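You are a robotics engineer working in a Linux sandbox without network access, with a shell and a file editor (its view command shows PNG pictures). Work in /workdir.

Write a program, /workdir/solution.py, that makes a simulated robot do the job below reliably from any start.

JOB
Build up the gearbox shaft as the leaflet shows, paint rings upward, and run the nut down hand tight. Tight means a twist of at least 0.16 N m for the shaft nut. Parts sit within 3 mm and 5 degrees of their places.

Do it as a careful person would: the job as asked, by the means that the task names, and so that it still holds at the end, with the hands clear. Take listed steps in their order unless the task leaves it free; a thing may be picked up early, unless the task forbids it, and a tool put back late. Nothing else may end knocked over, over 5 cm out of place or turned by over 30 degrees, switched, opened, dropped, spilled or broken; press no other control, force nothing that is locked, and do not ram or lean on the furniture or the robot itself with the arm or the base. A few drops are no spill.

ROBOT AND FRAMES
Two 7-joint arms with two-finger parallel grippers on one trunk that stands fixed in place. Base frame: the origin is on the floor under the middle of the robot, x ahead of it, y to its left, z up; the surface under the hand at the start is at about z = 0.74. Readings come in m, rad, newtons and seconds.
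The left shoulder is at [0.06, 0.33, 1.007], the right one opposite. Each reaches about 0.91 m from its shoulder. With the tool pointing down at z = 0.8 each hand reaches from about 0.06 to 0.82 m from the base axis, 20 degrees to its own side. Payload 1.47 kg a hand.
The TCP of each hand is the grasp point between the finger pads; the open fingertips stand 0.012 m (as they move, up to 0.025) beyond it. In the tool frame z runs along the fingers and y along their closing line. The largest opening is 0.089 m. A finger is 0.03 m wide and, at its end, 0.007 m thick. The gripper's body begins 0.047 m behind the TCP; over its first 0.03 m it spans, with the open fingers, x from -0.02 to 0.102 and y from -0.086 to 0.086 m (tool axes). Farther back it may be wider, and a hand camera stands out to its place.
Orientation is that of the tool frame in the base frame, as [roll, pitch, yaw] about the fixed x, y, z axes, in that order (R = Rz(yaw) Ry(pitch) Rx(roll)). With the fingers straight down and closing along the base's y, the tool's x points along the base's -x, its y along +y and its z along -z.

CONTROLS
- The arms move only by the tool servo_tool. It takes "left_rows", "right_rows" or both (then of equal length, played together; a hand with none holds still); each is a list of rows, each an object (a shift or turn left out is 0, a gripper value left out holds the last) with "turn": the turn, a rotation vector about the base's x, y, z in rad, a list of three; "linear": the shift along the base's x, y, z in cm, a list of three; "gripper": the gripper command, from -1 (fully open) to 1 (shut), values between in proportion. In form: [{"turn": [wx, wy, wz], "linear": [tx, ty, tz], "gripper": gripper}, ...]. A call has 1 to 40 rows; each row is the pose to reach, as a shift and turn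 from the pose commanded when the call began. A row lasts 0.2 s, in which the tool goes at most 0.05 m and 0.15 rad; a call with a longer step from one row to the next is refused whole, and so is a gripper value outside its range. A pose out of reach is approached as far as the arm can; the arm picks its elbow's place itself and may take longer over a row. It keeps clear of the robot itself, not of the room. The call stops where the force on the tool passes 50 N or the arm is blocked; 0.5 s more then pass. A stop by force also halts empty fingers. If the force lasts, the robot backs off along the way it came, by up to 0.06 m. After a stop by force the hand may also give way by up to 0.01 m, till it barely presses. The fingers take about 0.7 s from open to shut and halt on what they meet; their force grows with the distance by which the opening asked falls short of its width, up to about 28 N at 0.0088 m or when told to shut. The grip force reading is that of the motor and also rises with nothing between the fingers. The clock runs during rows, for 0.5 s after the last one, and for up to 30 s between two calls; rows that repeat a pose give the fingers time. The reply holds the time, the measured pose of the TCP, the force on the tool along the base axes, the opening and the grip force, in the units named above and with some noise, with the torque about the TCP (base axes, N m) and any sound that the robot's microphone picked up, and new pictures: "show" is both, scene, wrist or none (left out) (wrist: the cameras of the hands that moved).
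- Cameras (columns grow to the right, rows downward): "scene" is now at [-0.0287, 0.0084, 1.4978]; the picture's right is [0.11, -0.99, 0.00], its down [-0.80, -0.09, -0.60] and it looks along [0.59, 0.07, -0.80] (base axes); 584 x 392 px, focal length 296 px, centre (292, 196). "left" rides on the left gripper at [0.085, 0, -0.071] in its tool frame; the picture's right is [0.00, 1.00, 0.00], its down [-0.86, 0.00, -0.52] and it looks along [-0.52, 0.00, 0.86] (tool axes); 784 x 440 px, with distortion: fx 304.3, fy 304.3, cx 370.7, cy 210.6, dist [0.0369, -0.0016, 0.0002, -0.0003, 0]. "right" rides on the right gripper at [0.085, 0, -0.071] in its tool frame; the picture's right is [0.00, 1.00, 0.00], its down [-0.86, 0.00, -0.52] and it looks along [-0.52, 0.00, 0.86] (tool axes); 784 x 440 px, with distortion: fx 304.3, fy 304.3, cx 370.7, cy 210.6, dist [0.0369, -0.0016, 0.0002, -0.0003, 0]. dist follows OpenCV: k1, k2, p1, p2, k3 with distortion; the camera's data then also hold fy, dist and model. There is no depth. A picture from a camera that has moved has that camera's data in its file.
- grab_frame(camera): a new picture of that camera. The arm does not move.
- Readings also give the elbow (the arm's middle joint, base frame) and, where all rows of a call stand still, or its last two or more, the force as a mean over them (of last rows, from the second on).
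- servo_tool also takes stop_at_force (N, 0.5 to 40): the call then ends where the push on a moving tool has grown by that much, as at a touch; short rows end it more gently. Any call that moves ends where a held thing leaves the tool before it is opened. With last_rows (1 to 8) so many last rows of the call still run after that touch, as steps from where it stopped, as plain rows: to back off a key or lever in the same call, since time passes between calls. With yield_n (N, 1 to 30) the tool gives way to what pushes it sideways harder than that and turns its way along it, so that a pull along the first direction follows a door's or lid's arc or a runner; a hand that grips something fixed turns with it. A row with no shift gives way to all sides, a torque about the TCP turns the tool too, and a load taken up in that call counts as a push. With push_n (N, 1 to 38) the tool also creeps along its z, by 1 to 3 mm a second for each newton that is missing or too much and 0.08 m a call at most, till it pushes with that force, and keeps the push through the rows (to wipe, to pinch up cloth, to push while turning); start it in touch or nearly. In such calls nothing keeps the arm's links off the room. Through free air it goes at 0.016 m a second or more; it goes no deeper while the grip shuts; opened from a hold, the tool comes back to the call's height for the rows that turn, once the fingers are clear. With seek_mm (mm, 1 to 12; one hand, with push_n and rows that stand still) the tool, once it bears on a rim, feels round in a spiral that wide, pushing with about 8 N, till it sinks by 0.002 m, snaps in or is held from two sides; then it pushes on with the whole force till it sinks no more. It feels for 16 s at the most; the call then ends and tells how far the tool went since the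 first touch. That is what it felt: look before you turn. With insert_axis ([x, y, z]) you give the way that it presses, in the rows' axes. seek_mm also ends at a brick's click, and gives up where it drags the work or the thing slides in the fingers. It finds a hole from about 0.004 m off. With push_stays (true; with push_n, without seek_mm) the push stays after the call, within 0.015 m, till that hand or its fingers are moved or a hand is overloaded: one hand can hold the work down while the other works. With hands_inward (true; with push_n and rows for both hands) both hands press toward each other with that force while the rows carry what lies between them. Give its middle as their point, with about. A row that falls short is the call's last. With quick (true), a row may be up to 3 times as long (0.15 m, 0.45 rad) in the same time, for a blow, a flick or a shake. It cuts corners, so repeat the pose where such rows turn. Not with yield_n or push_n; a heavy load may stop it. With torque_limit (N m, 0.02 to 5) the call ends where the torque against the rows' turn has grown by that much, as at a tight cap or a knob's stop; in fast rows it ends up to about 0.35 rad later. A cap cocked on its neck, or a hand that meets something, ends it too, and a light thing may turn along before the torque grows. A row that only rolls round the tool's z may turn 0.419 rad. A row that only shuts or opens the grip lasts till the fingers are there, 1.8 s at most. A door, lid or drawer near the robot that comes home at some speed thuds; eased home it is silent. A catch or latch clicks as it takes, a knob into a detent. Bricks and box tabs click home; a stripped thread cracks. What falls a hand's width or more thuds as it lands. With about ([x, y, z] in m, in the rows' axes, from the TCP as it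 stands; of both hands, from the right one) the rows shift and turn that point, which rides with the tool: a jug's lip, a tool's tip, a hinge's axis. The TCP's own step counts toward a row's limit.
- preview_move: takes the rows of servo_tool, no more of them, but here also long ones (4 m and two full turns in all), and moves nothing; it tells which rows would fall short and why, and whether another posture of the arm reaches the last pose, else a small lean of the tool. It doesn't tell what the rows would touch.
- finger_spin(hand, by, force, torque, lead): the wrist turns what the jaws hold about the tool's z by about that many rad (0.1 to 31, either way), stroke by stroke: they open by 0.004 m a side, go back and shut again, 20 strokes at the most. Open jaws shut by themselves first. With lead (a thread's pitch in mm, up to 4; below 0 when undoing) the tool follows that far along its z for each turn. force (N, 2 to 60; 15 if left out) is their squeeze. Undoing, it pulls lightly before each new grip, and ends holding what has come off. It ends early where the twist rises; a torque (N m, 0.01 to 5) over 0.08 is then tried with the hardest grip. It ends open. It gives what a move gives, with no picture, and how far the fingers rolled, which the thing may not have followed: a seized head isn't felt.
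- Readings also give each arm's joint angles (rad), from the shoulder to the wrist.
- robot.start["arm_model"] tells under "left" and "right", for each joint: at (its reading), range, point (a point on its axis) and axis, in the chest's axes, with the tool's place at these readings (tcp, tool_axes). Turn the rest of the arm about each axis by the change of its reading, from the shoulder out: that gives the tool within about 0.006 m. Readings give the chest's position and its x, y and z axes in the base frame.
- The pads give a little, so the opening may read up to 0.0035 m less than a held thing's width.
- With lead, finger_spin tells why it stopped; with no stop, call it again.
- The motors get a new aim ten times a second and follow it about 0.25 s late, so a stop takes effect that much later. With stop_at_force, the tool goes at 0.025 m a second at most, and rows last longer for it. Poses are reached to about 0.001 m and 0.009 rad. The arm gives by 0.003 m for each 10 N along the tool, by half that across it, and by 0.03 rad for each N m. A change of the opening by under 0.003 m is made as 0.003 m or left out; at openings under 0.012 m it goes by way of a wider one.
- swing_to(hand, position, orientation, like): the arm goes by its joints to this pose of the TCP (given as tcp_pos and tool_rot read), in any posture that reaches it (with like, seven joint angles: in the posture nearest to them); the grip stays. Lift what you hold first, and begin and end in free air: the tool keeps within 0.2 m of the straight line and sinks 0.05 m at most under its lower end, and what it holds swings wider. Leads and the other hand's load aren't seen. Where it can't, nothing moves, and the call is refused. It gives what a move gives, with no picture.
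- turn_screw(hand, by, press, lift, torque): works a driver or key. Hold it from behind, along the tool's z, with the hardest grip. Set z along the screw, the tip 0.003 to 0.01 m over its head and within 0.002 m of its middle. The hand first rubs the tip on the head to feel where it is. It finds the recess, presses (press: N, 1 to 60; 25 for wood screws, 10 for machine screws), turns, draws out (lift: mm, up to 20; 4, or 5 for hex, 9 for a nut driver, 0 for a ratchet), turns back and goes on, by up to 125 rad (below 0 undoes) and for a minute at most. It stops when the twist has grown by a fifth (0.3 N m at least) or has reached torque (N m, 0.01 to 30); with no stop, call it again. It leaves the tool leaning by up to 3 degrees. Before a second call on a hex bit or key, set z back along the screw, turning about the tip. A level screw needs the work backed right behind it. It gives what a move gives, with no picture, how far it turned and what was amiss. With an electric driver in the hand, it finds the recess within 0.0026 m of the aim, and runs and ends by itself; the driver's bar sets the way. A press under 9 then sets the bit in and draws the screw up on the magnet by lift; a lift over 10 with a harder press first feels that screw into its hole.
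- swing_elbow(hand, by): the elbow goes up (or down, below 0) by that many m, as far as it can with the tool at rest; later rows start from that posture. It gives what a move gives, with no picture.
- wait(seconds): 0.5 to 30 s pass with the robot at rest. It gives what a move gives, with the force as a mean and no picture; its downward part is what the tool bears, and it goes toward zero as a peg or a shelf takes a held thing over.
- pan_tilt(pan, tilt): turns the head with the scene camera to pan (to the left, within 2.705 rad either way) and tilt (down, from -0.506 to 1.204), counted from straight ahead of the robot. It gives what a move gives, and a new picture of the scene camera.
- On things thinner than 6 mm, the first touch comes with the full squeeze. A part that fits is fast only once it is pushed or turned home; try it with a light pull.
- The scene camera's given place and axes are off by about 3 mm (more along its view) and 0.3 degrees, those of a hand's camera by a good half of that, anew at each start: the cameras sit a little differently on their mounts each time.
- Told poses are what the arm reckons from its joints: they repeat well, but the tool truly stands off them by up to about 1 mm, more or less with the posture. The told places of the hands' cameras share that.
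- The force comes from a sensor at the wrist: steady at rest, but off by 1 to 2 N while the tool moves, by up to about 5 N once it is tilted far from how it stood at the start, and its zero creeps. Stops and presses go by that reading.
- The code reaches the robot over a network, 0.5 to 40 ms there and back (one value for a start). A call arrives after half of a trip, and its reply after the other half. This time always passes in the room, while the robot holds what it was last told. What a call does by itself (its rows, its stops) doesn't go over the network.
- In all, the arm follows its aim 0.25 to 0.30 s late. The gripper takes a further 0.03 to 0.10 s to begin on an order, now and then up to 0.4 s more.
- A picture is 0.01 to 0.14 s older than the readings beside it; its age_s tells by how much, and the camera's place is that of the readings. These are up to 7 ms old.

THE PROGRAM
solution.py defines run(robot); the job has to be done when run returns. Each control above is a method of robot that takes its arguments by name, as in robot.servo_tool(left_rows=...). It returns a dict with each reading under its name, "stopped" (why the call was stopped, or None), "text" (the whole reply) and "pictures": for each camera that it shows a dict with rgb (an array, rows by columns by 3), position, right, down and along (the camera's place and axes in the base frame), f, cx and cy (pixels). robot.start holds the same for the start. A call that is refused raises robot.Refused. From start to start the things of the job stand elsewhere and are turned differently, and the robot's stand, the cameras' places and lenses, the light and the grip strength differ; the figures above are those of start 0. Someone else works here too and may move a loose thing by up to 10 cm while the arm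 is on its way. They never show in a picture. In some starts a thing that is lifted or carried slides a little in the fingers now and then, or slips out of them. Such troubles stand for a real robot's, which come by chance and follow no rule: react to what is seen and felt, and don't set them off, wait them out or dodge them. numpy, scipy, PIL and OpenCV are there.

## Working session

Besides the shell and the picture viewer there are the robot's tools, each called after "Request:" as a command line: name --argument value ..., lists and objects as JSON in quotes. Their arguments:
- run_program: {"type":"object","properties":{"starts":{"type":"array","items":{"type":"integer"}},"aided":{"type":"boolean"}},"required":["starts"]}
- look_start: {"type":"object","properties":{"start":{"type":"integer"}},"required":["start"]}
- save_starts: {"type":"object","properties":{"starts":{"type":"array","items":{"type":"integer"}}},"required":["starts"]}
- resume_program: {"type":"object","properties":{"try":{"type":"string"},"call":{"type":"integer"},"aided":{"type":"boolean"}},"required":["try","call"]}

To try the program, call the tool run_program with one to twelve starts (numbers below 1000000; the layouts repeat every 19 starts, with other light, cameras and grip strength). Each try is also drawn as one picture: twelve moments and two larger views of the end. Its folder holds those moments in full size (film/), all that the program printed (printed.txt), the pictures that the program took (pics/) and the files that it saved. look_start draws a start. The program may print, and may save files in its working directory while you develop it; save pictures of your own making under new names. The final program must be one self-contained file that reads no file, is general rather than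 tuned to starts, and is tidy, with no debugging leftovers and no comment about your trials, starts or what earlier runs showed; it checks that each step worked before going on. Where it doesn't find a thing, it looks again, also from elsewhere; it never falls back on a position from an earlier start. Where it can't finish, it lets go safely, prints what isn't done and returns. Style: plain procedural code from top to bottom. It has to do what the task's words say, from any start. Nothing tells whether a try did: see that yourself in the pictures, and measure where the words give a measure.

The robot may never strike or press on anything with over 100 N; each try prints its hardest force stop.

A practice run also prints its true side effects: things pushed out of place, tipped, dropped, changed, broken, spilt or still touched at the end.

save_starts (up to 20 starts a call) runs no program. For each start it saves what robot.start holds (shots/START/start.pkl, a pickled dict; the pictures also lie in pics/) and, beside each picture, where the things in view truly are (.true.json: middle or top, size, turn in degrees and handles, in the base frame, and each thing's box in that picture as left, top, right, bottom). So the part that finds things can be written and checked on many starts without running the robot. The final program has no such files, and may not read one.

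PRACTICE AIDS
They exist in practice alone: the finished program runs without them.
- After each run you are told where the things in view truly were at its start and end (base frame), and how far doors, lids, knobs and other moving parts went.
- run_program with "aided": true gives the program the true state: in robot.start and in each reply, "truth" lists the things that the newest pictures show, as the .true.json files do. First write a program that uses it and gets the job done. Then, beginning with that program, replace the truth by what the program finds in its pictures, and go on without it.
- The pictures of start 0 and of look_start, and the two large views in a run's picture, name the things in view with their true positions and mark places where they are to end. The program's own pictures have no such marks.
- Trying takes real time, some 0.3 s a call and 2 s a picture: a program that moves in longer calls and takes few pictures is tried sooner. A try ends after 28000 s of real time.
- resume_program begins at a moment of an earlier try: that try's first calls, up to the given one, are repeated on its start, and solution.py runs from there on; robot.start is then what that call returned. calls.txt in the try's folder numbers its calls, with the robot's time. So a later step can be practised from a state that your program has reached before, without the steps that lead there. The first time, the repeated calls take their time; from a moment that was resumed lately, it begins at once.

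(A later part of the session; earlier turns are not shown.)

Request:
run_program --starts '[2,3]' --aided true

```text
start 2: the program ran to its end; ended at 219 s after 144 calls; force stops 0; side effects: none; picture: runs/013_start2/film.png
truly, at the start (base frame, m): thrust washer middle [0.458, 0.122, 0.754], turned -71.0 degrees; needle bearing middle [0.647, 0.149, 0.754], turned -66.0 degrees; red-ringed gear middle [0.745, 0.148, 0.754], turned 92.0 degrees; brass synchro ring middle [0.569, -0.429, 0.744], turned -167.0 degrees; synchro hub middle [0.49, 0.005, 0.746], turned -73.0 degrees; shift sleeve middle [0.659, -0.369, 0.752], turned -8.0 degrees; brass synchro ring middle [0.621, 0.448, 0.744], turned -119.0 degrees; needle bearing middle [0.738, 0.049, 0.754], turned -156.0 degrees; yellow-ringed gear middle [0.693, -0.245, 0.754], turned 143.0 degrees; thrust washer middle [0.487, -0.127, 0.754], turned -85.0 degrees; green-ringed gear middle [0.683, 0.303, 0.749], turned 150.0 degrees; spacer tube middle [0.492, -0.333, 0.748], turned 50.0 degrees; blue-ringed gear middle [0.703, -0.117, 0.749], turned 33.0 degrees; ball bearing middle [0.528, 0.409, 0.747], turned -144.0 degrees; white-ringed gear middle [0.564, 0.281, 0.749], turned -177.0 degrees; dark lock washer middle [0.578, -0.244, 0.754], turned -111.0 degrees
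truly, at the end (base frame, m): thrust washer middle [0.458, 0.122, 0.754], turned -71.0 degrees; needle bearing middle [0.647, 0.149, 0.754], turned -66.0 degrees; red-ringed gear middle [0.745, 0.148, 0.754], turned 92.0 degrees; brass synchro ring middle [0.569, -0.429, 0.744], turned -167.0 degrees; synchro hub middle [0.49, 0.005, 0.746], turned -73.0 degrees; shift sleeve middle [0.659, -0.369, 0.752], turned -8.0 degrees; brass synchro ring middle [0.621, 0.448, 0.744], turned -119.0 degrees; needle bearing middle [0.738, 0.049, 0.754], turned -156.0 degrees; yellow-ringed gear middle [0.693, -0.245, 0.754], turned 143.0 degrees; thrust washer middle [0.487, -0.127, 0.754], turned -85.0 degrees; green-ringed gear middle [0.683, 0.303, 0.749], turned 150.0 degrees; spacer tube middle [0.492, -0.333, 0.748], turned 50.0 degrees; blue-ringed gear middle [0.703, -0.117, 0.749], turned 33.0 degrees; ball bearing middle [0.636, 0.0, 0.948], turned 162.0 degrees; white-ringed gear middle [0.564, 0.281, 0.749], turned -177.0 degrees; dark lock washer middle [0.578, -0.244, 0.754], turned -111.0 degrees
the ball bearing slipped out of the fingers
the ball bearing does not go down to its seat

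start 3: the program ran to its end; ended at 475 s after 181 calls; force stops 0; side effects: none; picture: runs/013_start3/film.png
truly, at the start (base frame, m): thrust washer middle [0.464, 0.147, 0.754], turned -96.0 degrees; needle bearing middle [0.377, -0.095, 0.754], turned 175.0 degrees; red-ringed gear middle [0.742, 0.383, 0.754], turned -30.0 degrees; brass synchro ring middle [0.609, -0.114, 0.744], turned -21.0 degrees; synchro hub middle [0.649, 0.27, 0.746], turned -173.0 degrees; shift sleeve middle [0.717, -0.183, 0.752], turned -36.0 degrees; brass synchro ring middle [0.568, 0.114, 0.744], turned 111.0 degrees; needle bearing middle [0.668, 0.118, 0.754], turned -171.0 degrees; yellow-ringed gear middle [0.685, -0.287, 0.754], turned 8.0 degrees; thrust washer middle [0.45, -0.124, 0.754], turned -73.0 degrees; green-ringed gear middle [0.458, 0.23, 0.749], turned -178.0 degrees; spacer tube middle [0.475, -0.334, 0.748], turned 147.0 degrees; blue-ringed gear middle [0.565, -0.235, 0.749], turned -114.0 degrees; ball bearing middle [0.555, 0.433, 0.747], turned -143.0 degrees; white-ringed gear middle [0.42, -0.018, 0.749], turned -62.0 degrees; dark lock washer middle [0.458, -0.212, 0.754], turned -78.0 degrees
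truly, at the end (base frame, m): thrust washer middle [0.464, 0.147, 0.754], turned -96.0 degrees; needle bearing middle [0.377, -0.095, 0.754], turned 175.0 degrees; red-ringed gear middle [0.742, 0.383, 0.754], turned -30.0 degrees; brass synchro ring middle [0.609, -0.114, 0.744], turned -21.0 degrees; synchro hub middle [0.649, 0.27, 0.746], turned -173.0 degrees; shift sleeve middle [0.717, -0.183, 0.752], turned -36.0 degrees; brass synchro ring middle [0.568, 0.114, 0.744], turned 111.0 degrees; needle bearing middle [0.668, 0.118, 0.754], turned -171.0 degrees; yellow-ringed gear middle [0.685, -0.287, 0.754], turned 8.0 degrees; thrust washer middle [0.45, -0.124, 0.754], turned -73.0 degrees; green-ringed gear middle [0.458, 0.23, 0.749], turned -178.0 degrees; spacer tube middle [0.475, -0.334, 0.748], turned 147.0 degrees; blue-ringed gear middle [0.565, -0.235, 0.749], turned -114.0 degrees; ball bearing middle [0.585, 0.0, 0.921], turned 161.0 degrees; white-ringed gear middle [0.585, 0.001, 0.937], turned -55.0 degrees; dark lock washer middle [0.585, 0.0, 0.949], turned -57.0 degrees
```

```bash
cd /workdir; for s in 2 3; do echo == $s; cat runs/013_start$s/log.txt | grep -v "centre" | cut -c1-620; done
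```

```text
== 2
shaft [636.71  -0.07 740.  ] mounts [ 0.33 -1.61 -1.33  1.27  2.14  0.91] [ 0.56  2.87  0.4   1.35 -0.6  -2.27] things 18 t 69.0
survey err [ 0.44 -0.28] [0.69 0.56] 16 17
STEP ball bearing 176.0 t 69.0 real 60 call 59
hover left [0.47 0.16 0.77 0.71 0.75] [0.15 0.65] 2.04
   gripped t 90.1 e [-0.23  0.13 -0.13] F [-0.3, 0.3, 0.1] w 0.0456  
SLIP ball bearing [-109.06  409.03   68.78] 91.7 ng left the tool; the commanded pose is now the measured one
PRINT the ball bearing slipped out of the fingers
hover left [0.47 0.16 0.77 0.72 0.75] [-0.65  0.3 ] 2.16
   gripped t 105.6 e [ 0.23 -0.1  -0.03] F [-0.2, -0.2, 0.3] w 0.0451  
   spy over off [-0.94 -0.82  0.63] tilt 0 [242. 257.]
   lower 214: 213.8 t 117.9 e [-0.57  0.69 -0.23] F [-0.1, 0.2, -1.2] w 0.0451  
  felt shaft left [-1.47  0.19]
   lower 199: 203.4 t 131.4 e [0. 0. 0.] F [-1.5, 2.4, 6.4] w 0.0451  
   PRESS 203.3 t 137.9 e [0. 0. 0.] F [-0.3, 0.3, 0.6] w 0.024 STOP 
   PRESS 192.3 t 146.1 e [0. 0. 0.] F [-1.2, 0.4, 2.8] w 0.024 STOP 
   lower 214: 196.7 t 153.9 e [0.3  0.59 0.  ] F [-4.1, 4.2, 0.8] w 0.0451 STOP 
  felt shaft left [0.2  0.49]
   lower 199: 196.7 t 161.0 e [-0.   -0.05 -2.33] F [-0.7, -0.8, -4.8] w 0.0451  
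   PRESS 197.5 t 166.8 e [0.51 0.42 0.  ] F [0.0, 0.0, 0.7] w 0.024 STOP 
   PRESS 192.4 t 173.8 e [ 0.41 -3.38  0.  ] F [-1.2, 1.2, 2.1] w 0.0237 STOP 
   lower 214: 215.7 t 181.7 e [ 1.6  -2.45  1.67] F [-1.4, 3.7, 0.0] w 0.0456  
  felt shaft left [ 1.4  -0.45]
   lower 199: 204.5 t 194.3 e [ 0.54 -0.26  0.  ] F [-0.2, 0.3, -0.5] w 0.0456 STOP 
   PRESS 201.8 t 200.9 e [0.41 0.27 0.  ] F [0.4, 0.4, 1.0] w 0.0232 STOP 
   PRESS 200.0 t 208.1 e [ 2.41 -3.63  0.  ] F [-0.6, 0.4, 2.7] w 0.024 STOP 
PRINT the ball bearing does not go down to its seat
== 3
shaft [586.51  -0.34 740.  ] mounts [ 1.76  0.96 -2.33 -1.65  2.57  2.65] [ 0.01 -0.1   1.78 -3.93  2.22 -3.32] things 16 t 71.3
survey err [-0.1  -0.55] [0.79 0.48] 15 15
STEP ball bearing 176.0 t 71.3 real 61 call 59
hover left [0.5  0.2  0.77 0.67 0.75] [-0.15  0.  ] 2.14
   gripped t 92.5 e [ 0.07 -0.42 -0.43] F [0.5, 0.2, -0.7] w 0.0455  
   spy over off [0.87 0.76 0.43] tilt 0 [243. 258.]
   lower 214: 213.8 t 105.4 e [-0.28 -0.01 -0.23] F [0.7, -0.3, -0.7] w 0.0455  
  felt shaft left [-2.18  0.89]
   lower 199: 202.4 t 118.1 e [ 0.09 -0.19  3.37] F [-0.6, 1.0, 5.9] w 0.0455  
   PRESS 200.8 t 124.7 e [0.31 0.23 0.  ] F [1.3, -0.5, 1.5] w 0.0231 STOP 
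   PRESS 175.7 t 132.4 e [0. 0. 0.] F [0.6, 1.2, 15.8] w 0.02  
STEP white gear 190.0 t 138.3 real 115 call 95
hover right [ 0.47 -0.72  0.77  0.72  0.75] [-0.5  0. ] 0.74
   gripped t 159.5 e [-0.12 -0.02  0.12] F [-0.4, 0.1, 0.1] w 0.0528  
   spy over off [-0.83  0.47 -0.12] tilt 0 [243. 262.]
   lower 214: 213.5 t 169.3 e [-0.5   0.28 -0.48] F [-0.2, -0.1, -1.7] w 0.0528  
  felt shaft right [ 0.1  -0.42]
   lower 185: 189.5 t 184.4 e [-0.14  0.34  0.  ] F [-0.2, -0.2, 0.6] w 0.0528 STOP 
   spy down off [ 0.27  0.47 -0.02] tilt 2 [188. 210.]
STEP lock washer 209.0 t 189.4 real 160 call 124
hover right [ 0.41 -0.3   0.78  0.64  0.75] [-1.3  0. ] 1.12
   gripped t 201.7 e [-0.51 -0.08  0.52] F [0.2, -0.2, 0.4] w 0.0341  
   spy over off [ 0.68 -0.32  0.18] tilt 0 [243. 247.]
   lower 214: 213.5 t 213.2 e [-0.36  0.18 -0.48] F [0.2, -0.2, 0.3] w 0.0341  
   lower 204: 208.3 t 215.0 e [-0.16  0.18  0.  ] F [0.0, -0.4, 0.1] w 0.0341 STOP 
   spy down off [0.78 0.48 0.68] tilt 1 [208. 213.]
STEP shaft nut 213.0 t 219.9 real 196 call 146
hover left [ 0.46 -0.63  0.77  1.26  0.  ] [ 0.   -0.15] 2.57
   gripped t 239.8 e [-0.42 -0.09  0.05] F [-0.2, 0.2, -0.1] w 0.0268  
   lower 213: 223.3 t 253.8 e [ 0.42 -0.64  0.  ] F [-0.1, 0.1, 0.3] w 0.0268 STOP 
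   spin 219.4 None t 318.6 e [0. 0. 0.] F [0.1, 0.0, -0.3] w 0.0411  ['fingers rolled: 18.85', 'strokes: 7']
   spin 214.8 None t 379.4 e [0. 0. 0.] F [0.0, 0.1, -0.4] w 0.0411  ['fingers rolled: 15.708', 'strokes: 6']
   spin 211.7 None t 441.4 e [0. 0. 0.] F [0.1, 0.1, -0.4] w 0.0411  ['fingers rolled: 15.708', 'strokes: 6']
   spin 211.1 the twist at the wrist rose to the torque asked for t 465.1 e [0. 0. 0.] F [0.2, 0.1, -0.6] w 0.0408 STOP ['fingers rolled: 1.484', 'strokes: 3', 'stopped: the twist at the wrist rose to the torque asked for']
```

```bash
cd /workdir && ls && wc -l src/*.py dev/*.py && cat src/a_head.py src/b_motion.py
```

```text
__pycache__
dev
mk.sh
pics
runs
shots
solution.py
src
start0
v
  105 src/a_head.py
  260 src/b_motion.py
  179 src/c_vision.py
  186 src/d_find.py
  349 src/e_job.py
   51 dev/base.py
   33 dev/col.py
   15 dev/col2.py
   60 dev/collect.py
   39 dev/geo.py
    8 dev/lib.py
   12 dev/mont.py
   57 dev/overlay.py
   44 dev/rz.py
    5 dev/show1.py
    8 dev/show2.py
   16 dev/show3.py
   17 dev/show4.py
    9 dev/show5.py
   36 dev/tcal.py
   24 dev/tdet.py
   13 dev/tleaf.py
    8 dev/tnut.py
   22 dev/tplan.py
    1 dev/x1.py
    8 dev/x2.py
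 1565 total
"""Builds up the gearbox output shaft and runs its nut down hand tight."""
from types import SimpleNamespace

import cv2
import numpy as np
from scipy import ndimage
from scipy.optimize import least_squares
from scipy.spatial.transform import Rotation
from scipy.stats import siegelslopes

MM = 0.001
TABLE = 0.74
UP = np.array([0.0, 0.0, 1.0])
HANDS = {"left": 1, "right": -1}
FULL_OPEN = 0.089
LEAN = 0.75
LEANS = (LEAN, 0.4, 0.0)
SHAFT_TOP = 0.231
THREAD = 0.214
HIGH = TABLE + 0.30
PARKED = (0.36, 0.75, 1.10, 0.6, 0.0)
REST_HEIGHT = 0.012
HOVER = 0.07
SURVEY = [(-0.12, 0.36), (0.12, 0.36), (0.12, 0.11), (-0.12, 0.11)]

# Ranges of redness, yellowness and lightness, as colour_maps() measures them.
COLOURS = {
    "wood": ((-0.12, 0.12), (0.16, 0.55), (3.2, 5.2)),
    "dark": ((-0.08, 0.10), (-0.14, 0.12), (0.0, 4.8)),
    "steel": ((-0.08, 0.06), (-0.08, 0.11), (4.3, 6.0)),
    "white": ((-0.06, 0.06), (-0.06, 0.10), (5.1, 6.0)),
    "paper": ((-0.12, 0.06), (-0.04, 0.18), (4.8, 6.0)),
    "cream": ((-0.20, -0.04), (0.11, 0.38), (5.1, 6.0)),
    "copper": ((0.02, 0.30), (0.57, 1.10), (3.7, 5.4)),
    "brass": ((-0.70, -0.12), (0.55, 1.70), (4.0, 5.6)),
    "nut": ((-0.60, -0.20), (0.45, 1.10), (4.2, 6.0)),
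    "yellow": ((-1.10, -0.30), (0.60, 2.00), (5.0, 6.0)),
    "red": ((0.40, 1.40), (-0.05, 0.30), (3.8, 5.2)),
    "green": ((-1.60, -0.45), (0.20, 0.90), (4.5, 5.6)),
    "blue": ((-0.45, 0.02), (-0.90, -0.25), (4.3, 5.5)),
    "plate": ((-0.45, 0.05), (-0.80, -0.15), (3.2, 5.0)),
}


class Trouble(Exception):
    """A step did not work out."""


class Slipped(Trouble):
    """The held part left the fingers."""


class Hopeless(Exception):
    """Trying again will not help."""


def part_kind(name, radius, height, bore, grip, bands, rims, levels=(0.0,)):
    """Sizes come in mm. grip is the height of the fingers' lowest point over the part's underside.

    bands are circles (colour, radius, height) and rims are sharp edges (radius, height).
    levels are the heights over the table at which such a part may lie.
    """
    return SimpleNamespace(name=name, radius=radius * MM, height=height * MM, bore=bore * MM, grip=grip * MM,
                           bands=[(colour, r * MM, z * MM) for colour, r, z in bands],
                           rims=np.array(rims) * MM, levels=levels)


WASHER = part_kind("thrust washer", 24, 4, 12.8, -3.5,
                   [("copper", 21, 4), ("copper", 16, 4), ("wood", 3, 4)],
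                   [(13.1, 4), (23.9, 4)], (REST_HEIGHT, 0.0))
NEEDLES = part_kind("needle bearing", 16, 28, 12.8, 12,
                    [("cream", 14.4, 28)], [(12.7, 28), (16, 28)])
RED = part_kind("red gear", 41.5, 28, 16.3, 3,
                [("red", 34.3, 15)], [(16.2, 27.5), (21.8, 28), (36.4, 15)])
RING = part_kind("synchro ring", 27, 8, 22.3, 1.2,
                 [("brass", 24, 8), ("wood", 10, 0)], [(22.25, 8), (25.3, 8)])
HUB = part_kind("synchro hub", 26.5, 12, 12.8, 2,
                [("dark", 23, 12), ("dark", 19, 12), ("dark", 15.5, 12)], [(13, 12), (26, 12)])
SLEEVE = part_kind("shift sleeve", 32, 24, 27.1, 2,
                   [("dark", 29.6, 24)], [(27.1, 24), (31.9, 24)])
YELLOW = part_kind("yellow gear", 36.5, 28, 16.3, 8,
                   [("yellow", 28.3, 23)], [(16.9, 28), (31.25, 23)])
GREEN = part_kind("green gear", 32, 19, 11.3, 2,
                  [("green", 21, 14)], [(11.2, 19), (16, 19), (23.9, 14)])
SPACER = part_kind("spacer tube", 15.5, 16, 11.3, 2.5,
                   [("steel", 13.5, 16)], [(11.2, 16), (15.4, 16)])
BLUE = part_kind("blue gear", 29, 19, 11.3, 2,
                 [("blue", 21, 14)], [(11.3, 19), (16.2, 19), (24.1, 14)])
BEARING = part_kind("ball bearing", 23.5, 14, 10.3, 2,
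                    [("steel", 21.4, 14), ("dark", 16.7, 14), ("steel", 12.2, 14)],
                    [(10.25, 13.5), (13.75, 14), (19.6, 14), (23.3, 14)])
WHITE = part_kind("white gear", 26.5, 19, 10.3, 2,
                  [("white", 20.4, 14), ("steel", 14.5, 19)], [(10.25, 18.5), (22.6, 14)])
LOCK = part_kind("lock washer", 17, 4, 8.3, -3.5,
                 [("dark", 14.5, 4), ("dark", 11, 4), ("wood", 3, 4)], [(7.3, 4), (17, 4)], (REST_HEIGHT, 0.0))
NUT = part_kind("shaft nut", 13.5, 14, 8.1, 3,
                [("nut", 11, 14)], [(8.1, 14)])
KINDS = [WASHER, NEEDLES, RED, RING, HUB, SLEEVE, YELLOW, GREEN, SPACER, BLUE, BEARING, WHITE, LOCK, NUT]
SHAFT_FOOT = part_kind("shaft", 36, 19, 0, 0, [("plate", 47, 12), ("dark", 32, 19)], [(36, 19), (36, 8)])

# The leaflet's order: each part, the height at which its close fit begins, and that of its seat, in mm.
STEPS = [(WASHER, 122, 46), (NEEDLES, 122, 50), (RED, 78, 50), (RING, 78, 70), (HUB, 122, 78),
         (SLEEVE, 90, 70), (RING, 94, 90), (NEEDLES, 122, 90), (YELLOW, 118, 90), (WASHER, 122, 118),
         (GREEN, 176, 122), (SPACER, 176, 141), (BLUE, 176, 157), (BEARING, 207, 176), (WHITE, 207, 190),
         (LOCK, 231, 209), (NUT, 231, 213)]


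# ---------------------------------------------------------------- arm geometry
# A pose is (x, y, z, yaw, lean): the TCP, the way the hand faces, and how far
# the fingers lean forward from straight down.

def heading(yaw):
    return np.array([np.cos(yaw), np.sin(yaw), 0.0])


def unit(vector):
    return vector / max(np.linalg.norm(vector), 1e-9)


def tool_axes(pose):
    ahead, lean = heading(pose[3]), pose[4]
    z = np.sin(lean) * ahead - np.cos(lean) * UP
    x = -np.cos(lean) * ahead - np.sin(lean) * UP
    return np.column_stack([x, heading(pose[3] + np.pi / 2), z])


def shifted(pose, shift):
    return np.r_[pose[:3] + shift, pose[3:]]


def to_polar(arm, pose):
    """The pose as reach, bearing, height, twist and lean about the shoulder.

    The wrist's end stop lies at twist 0, so twist runs from 0 to a full turn.
    """
    x, y = pose[:2] - arm.shoulder[:2]
    bearing = np.arctan2(y, x)
    twist = arm.side * (pose[3] - bearing) % (2 * np.pi)
    return np.array([np.hypot(x, y), arm.side * bearing, pose[2], twist, pose[4]])


def from_polar(arm, polar):
    reach, bearing, z, twist, lean = polar
    x, y, _ = arm.shoulder + reach * heading(arm.side * bearing)
    return np.array([x, y, z, arm.side * (bearing + twist), lean])


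def yaw_at(arm, point, twist):
    x, y = point[:2] - arm.shoulder[:2]
    return np.arctan2(y, x) + arm.side * twist


def fingertip(width):
    """How far the fingertips stand beyond the TCP; they swing on parallel links."""
    return np.sqrt(0.0547 ** 2 - (width / 2 - 0.0095) ** 2) - 0.0297


def finger_drop(lean, width):
    """How far the fingers' lowest point lies under the TCP."""
    return fingertip(width) * np.cos(lean) + 0.0158 * abs(np.sin(lean))


def forearm(arm, wrist):
    """The forearm's direction, with the elbow up."""
    x, y, z = wrist - arm.shoulder
    span = np.linalg.norm([x, y, z])
    bend = np.arccos(np.clip((0.351 ** 2 + span ** 2 - 0.298 ** 2) / (0.702 * span), -1, 1))
    rise = np.arctan2(z, np.hypot(x, y)) - bend - 0.22
    return np.cos(rise) * heading(np.arctan2(y, x)) + np.sin(rise) * UP


def wrist_of(arm, pose):
    z = tool_axes(pose)[:, 2]
    flange = pose[:3] - 0.247 * z
    along = forearm(arm, flange)
    return flange - 0.076 * unit(along - (along @ z) * z)


def in_reach(arm, pose):
    return 0.19 < np.linalg.norm(wrist_of(arm, pose) - arm.shoulder) < 0.641


def is_easy(arm, pose):
    """Whether the pose is in reach and keeps off the wrist's end stop."""
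    return in_reach(arm, pose) and 0.35 < to_polar(arm, pose)[3] < 5.93


def hand_balls(width):
    """Balls (x, y, z, radius) that fill the gripper, in the tool frame."""
    half, tip = width / 2 / MM, fingertip(width) / MM
    finger = [(x, half + 4, tip - z, 4) for x in (-12, -4, 4, 12) for z in (4, 12, 20, 28, 36)]
    finger += [(x, half + 7, tip - z, 7) for x in (-4, 4) for z in (13, 23, 33)]
    finger += [(x, half + 11, tip - 45, 9) for x in (-7, 7)]
    finger += [(0, half + 26, tip - 58, 11), (0, half + 34, tip - 74, 12)]
    finger += [(4, 28, -72, 28), (4, 22, -110, 32)]
    middle = [(4, 0, -72, 28), (-40, 0, -98, 26), (91, 0, -83, 22), (60, 0, -110, 12)]
    middle += [(0, 0, z, 46) for z in (-150, -185, -220, -255)]
    return np.array(finger + [(x, -y, z, r) for x, y, z, r in finger] + middle) * MM


def arm_balls(arm, pose, width):
    """Balls that fill gripper, wrist, forearm and the held part."""
    balls = hand_balls(width)
    balls[:, :3] = pose[:3] + balls[:, :3] @ tool_axes(pose).T
    wrist = wrist_of(arm, pose)
    along = forearm(arm, wrist)
    more = [(*(wrist - back * along), 0.07) for back in np.arange(0, 0.3, 0.05)]
    if arm.load:
        middle = pose[:3] + (0.006 - finger_drop(pose[4], width)) * UP
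        more += [(*(middle + (arm.load.radius - 0.007) * heading(a)), 0.01) for a in np.arange(0, 6.2, 0.4)]
    return np.vstack([balls, more])


def clearance(balls, posts):
    """The least gap between balls and upright posts (x, y, radius, top)."""
    aside = np.linalg.norm(balls[:, None, :2] - posts[:, :2], axis=2) - posts[:, 2]
    above = balls[:, None, 2] - posts[:, 3]
    return (np.hypot(aside.clip(0), above.clip(0)) - balls[:, None, 3]).min()


def obstacles(job, but=None):
    """Posts that stand for the shaft, its plate, the leaflet and the loose things."""
    posts = [(*job.shaft[:2], 0.013, TABLE + SHAFT_TOP), (*job.shaft[:2], 0.043, TABLE + 0.12),
             (*job.shaft[:2], 0.033, TABLE + job.stack)]
    posts += [(job.shaft[0] + x, job.shaft[1] + y, 0.036, TABLE + 0.013) for x in (-0.037, 0.037) for y in (-0.037, 0.037)]
    posts += [(x, y, 0.017, z) for x, y, z in job.leaflet]
    posts += [(x, y, 0.028, z + 0.004) for x, y, z in job.rests]
    posts += [(*thing.at[:2], thing.kind.radius, thing.at[2] + thing.kind.height)
              for thing in job.things if thing is not but]
    return np.array(posts)


def raised(arm, polar, height):
    """The polar pose at that height or over it, drawn in or out till it is in reach."""
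    for change in sorted(np.arange(-0.25, 0.15, 0.01), key=abs):
        moved = np.r_[polar[0] + change, polar[1], max(polar[2], height), polar[3:]]
        if in_reach(arm, from_polar(arm, moved)):
            break
    return moved


def sweep(arm, corners):
    """Poses, one a row, that lead through polar poses."""
    poses = []
    for a, b in zip(corners, corners[1:]):
        reach, bearing, z, twist, lean = b - a
        length = np.linalg.norm([reach, bearing * max(a[0], b[0]), z])
        count = int(np.ceil(max(length / 0.035, np.hypot(bearing + twist, lean) / 0.13) - 1e-3))
        poses += [from_polar(arm, a + (b - a) * (k + 1) / count) for k in range(count)]
    return poses or [from_polar(arm, corners[-1])]


def routes(job, arm, start, goal, width):
    """Ways from start to goal that touch nothing, the lowest first."""
    posts = obstacles(job)
    a, b = to_polar(arm, start), to_polar(arm, goal)
    ends = [clearance(arm_balls(arm, pose, width), posts) for pose in (start, goal)]
    margin = min(0.012, min(ends) - 0.002)
    ways, lean = [], a[4] if arm.load else 0.0
    if abs(a[3] - b[3]) < 2.5:
        ways += [[raised(arm, a, z), raised(arm, b, z)] for z in sorted((0, TABLE + 0.13, b[2], HIGH))]
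    ways.append([raised(arm, a, HIGH), np.r_[PARKED[:3], a[3], lean], np.r_[PARKED[:3], b[3], lean],
                 raised(arm, b, HIGH)])
    for way in ways:
        poses = sweep(arm, [a] + way + [b])
        if all(in_reach(arm, pose) and clearance(arm_balls(arm, pose, width), posts) > margin
               for pose in poses):
            yield poses


# ---------------------------------------------------------------- moving

def reading(job, arm, name):
    return np.array(job.reply[f"{arm.name}_{name}"], float)


def opening(job, arm):
    return float(job.reply[f"{arm.name}_grip_width"])


def measured_axes(job, arm):
    return Rotation.from_euler("xyz", reading(job, arm, "tool_rot")).as_matrix()


def take_stock(job, arm):
    """Take the measured pose for the commanded one."""
    arm.axes = measured_axes(job, arm)
    yaw = np.arctan2(-arm.axes[0, 1], arm.axes[1, 1])
    lean = np.arctan2(arm.axes[:, 2] @ heading(yaw), -arm.axes[2, 2])
    arm.pose = np.r_[reading(job, arm, "tcp_pos"), yaw, lean]


def rows_for(arm, poses):
    rows, last = [], np.zeros(3)
    for pose in poses:
        turn = Rotation.from_matrix(tool_axes(pose) @ arm.axes.T).as_rotvec()
        last = min((turn, turn - 2 * np.pi * unit(turn)), key=lambda t: np.linalg.norm(t - last))
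        rows.append({"linear": (100 * (pose[:3] - arm.pose[:3])).tolist(), "turn": last.tolist()})
    return rows


def can_follow(job, arm, poses):
    picks = np.unique(np.linspace(0, len(poses) - 1, 40).round().astype(int))
    try:
        reply = job.robot.preview_move(**{f"{arm.name}_rows": rows_for(arm, [poses[k] for k in picks])})
    except job.robot.Refused:
        return False
    return "fall short" not in reply["text"]


def follow(job, arm, poses, width=None, **options):
    """Play the poses as rows. Returns why the arm was stopped, or None."""
    while poses:
        rows = rows_for(arm, poses[:40])
        rows = rows[:next((k for k, row in enumerate(rows) if np.linalg.norm(row["turn"]) > 2.0), 40)]
        if width is not None:
            rows[0]["gripper"] = float(np.clip(1 - 2 * width / FULL_OPEN, -1, 1))
        job.reply = job.robot.servo_tool(**{f"{arm.name}_rows": rows}, **options)
        start, end, poses = arm.pose, poses[len(rows) - 1], poses[len(rows):]
        arm.pose, arm.axes = end, tool_axes(end)
        stopped, tcp = job.reply["stopped"], reading(job, arm, "tcp_pos")
        if stopped and "row's line" in stopped and np.allclose(start[3:], end[3:]):
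            way = unit(end[:3] - start[:3])
            arm.pose = shifted(start, way * ((tcp - start[:3]) @ way))
            return stopped
        if stopped or np.linalg.norm(tcp - end[:3]) > 0.004:
            take_stock(job, arm)
            return stopped or "the arm fell short"
    return None


def slide(job, arm, goal, step=0.02, rest=0, **options):
    """Move in a straight line, at most step a row, and stay for rest rows."""
    change = goal - arm.pose
    change[3] = (change[3] + np.pi) % (2 * np.pi) - np.pi
    count = int(max(np.linalg.norm(change[:3]) / step, np.linalg.norm(change[3:]) / 0.12)) + 1
    poses = [arm.pose + change * min(k + 1, count) / count for k in range(count + rest)]
    return follow(job, arm, poses, **options)


def travel(job, arm, goal, width=None, onward=()):
    """Go to goal, with the other arm out of the way, if the poses onward can be followed from there."""
    for other in job.arms:
        if other is not arm:
            park(job, other)
    return go_round(job, arm, goal, width, onward)


def go_round(job, arm, goal, width=None, onward=()):
    widest = max(width or 0.0, opening(job, arm))
    for poses in routes(job, arm, arm.pose, goal, widest):
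        if can_follow(job, arm, poses + list(onward)):
            stopped = follow(job, arm, poses + poses[-1:], width)
            if arm.load:
                check_hold(job, arm)
            if stopped:
                raise Trouble(stopped)
            return True
    return False


def park(job, arm):
    goal = from_polar(arm, np.r_[PARKED[:3], to_polar(arm, arm.pose)[3], 0])
    if np.linalg.norm(goal[:3] - arm.pose[:3]) > 0.01 and not go_round(job, arm, goal):
        raise Trouble(f"the {arm.name} arm finds no way back to its side")
```

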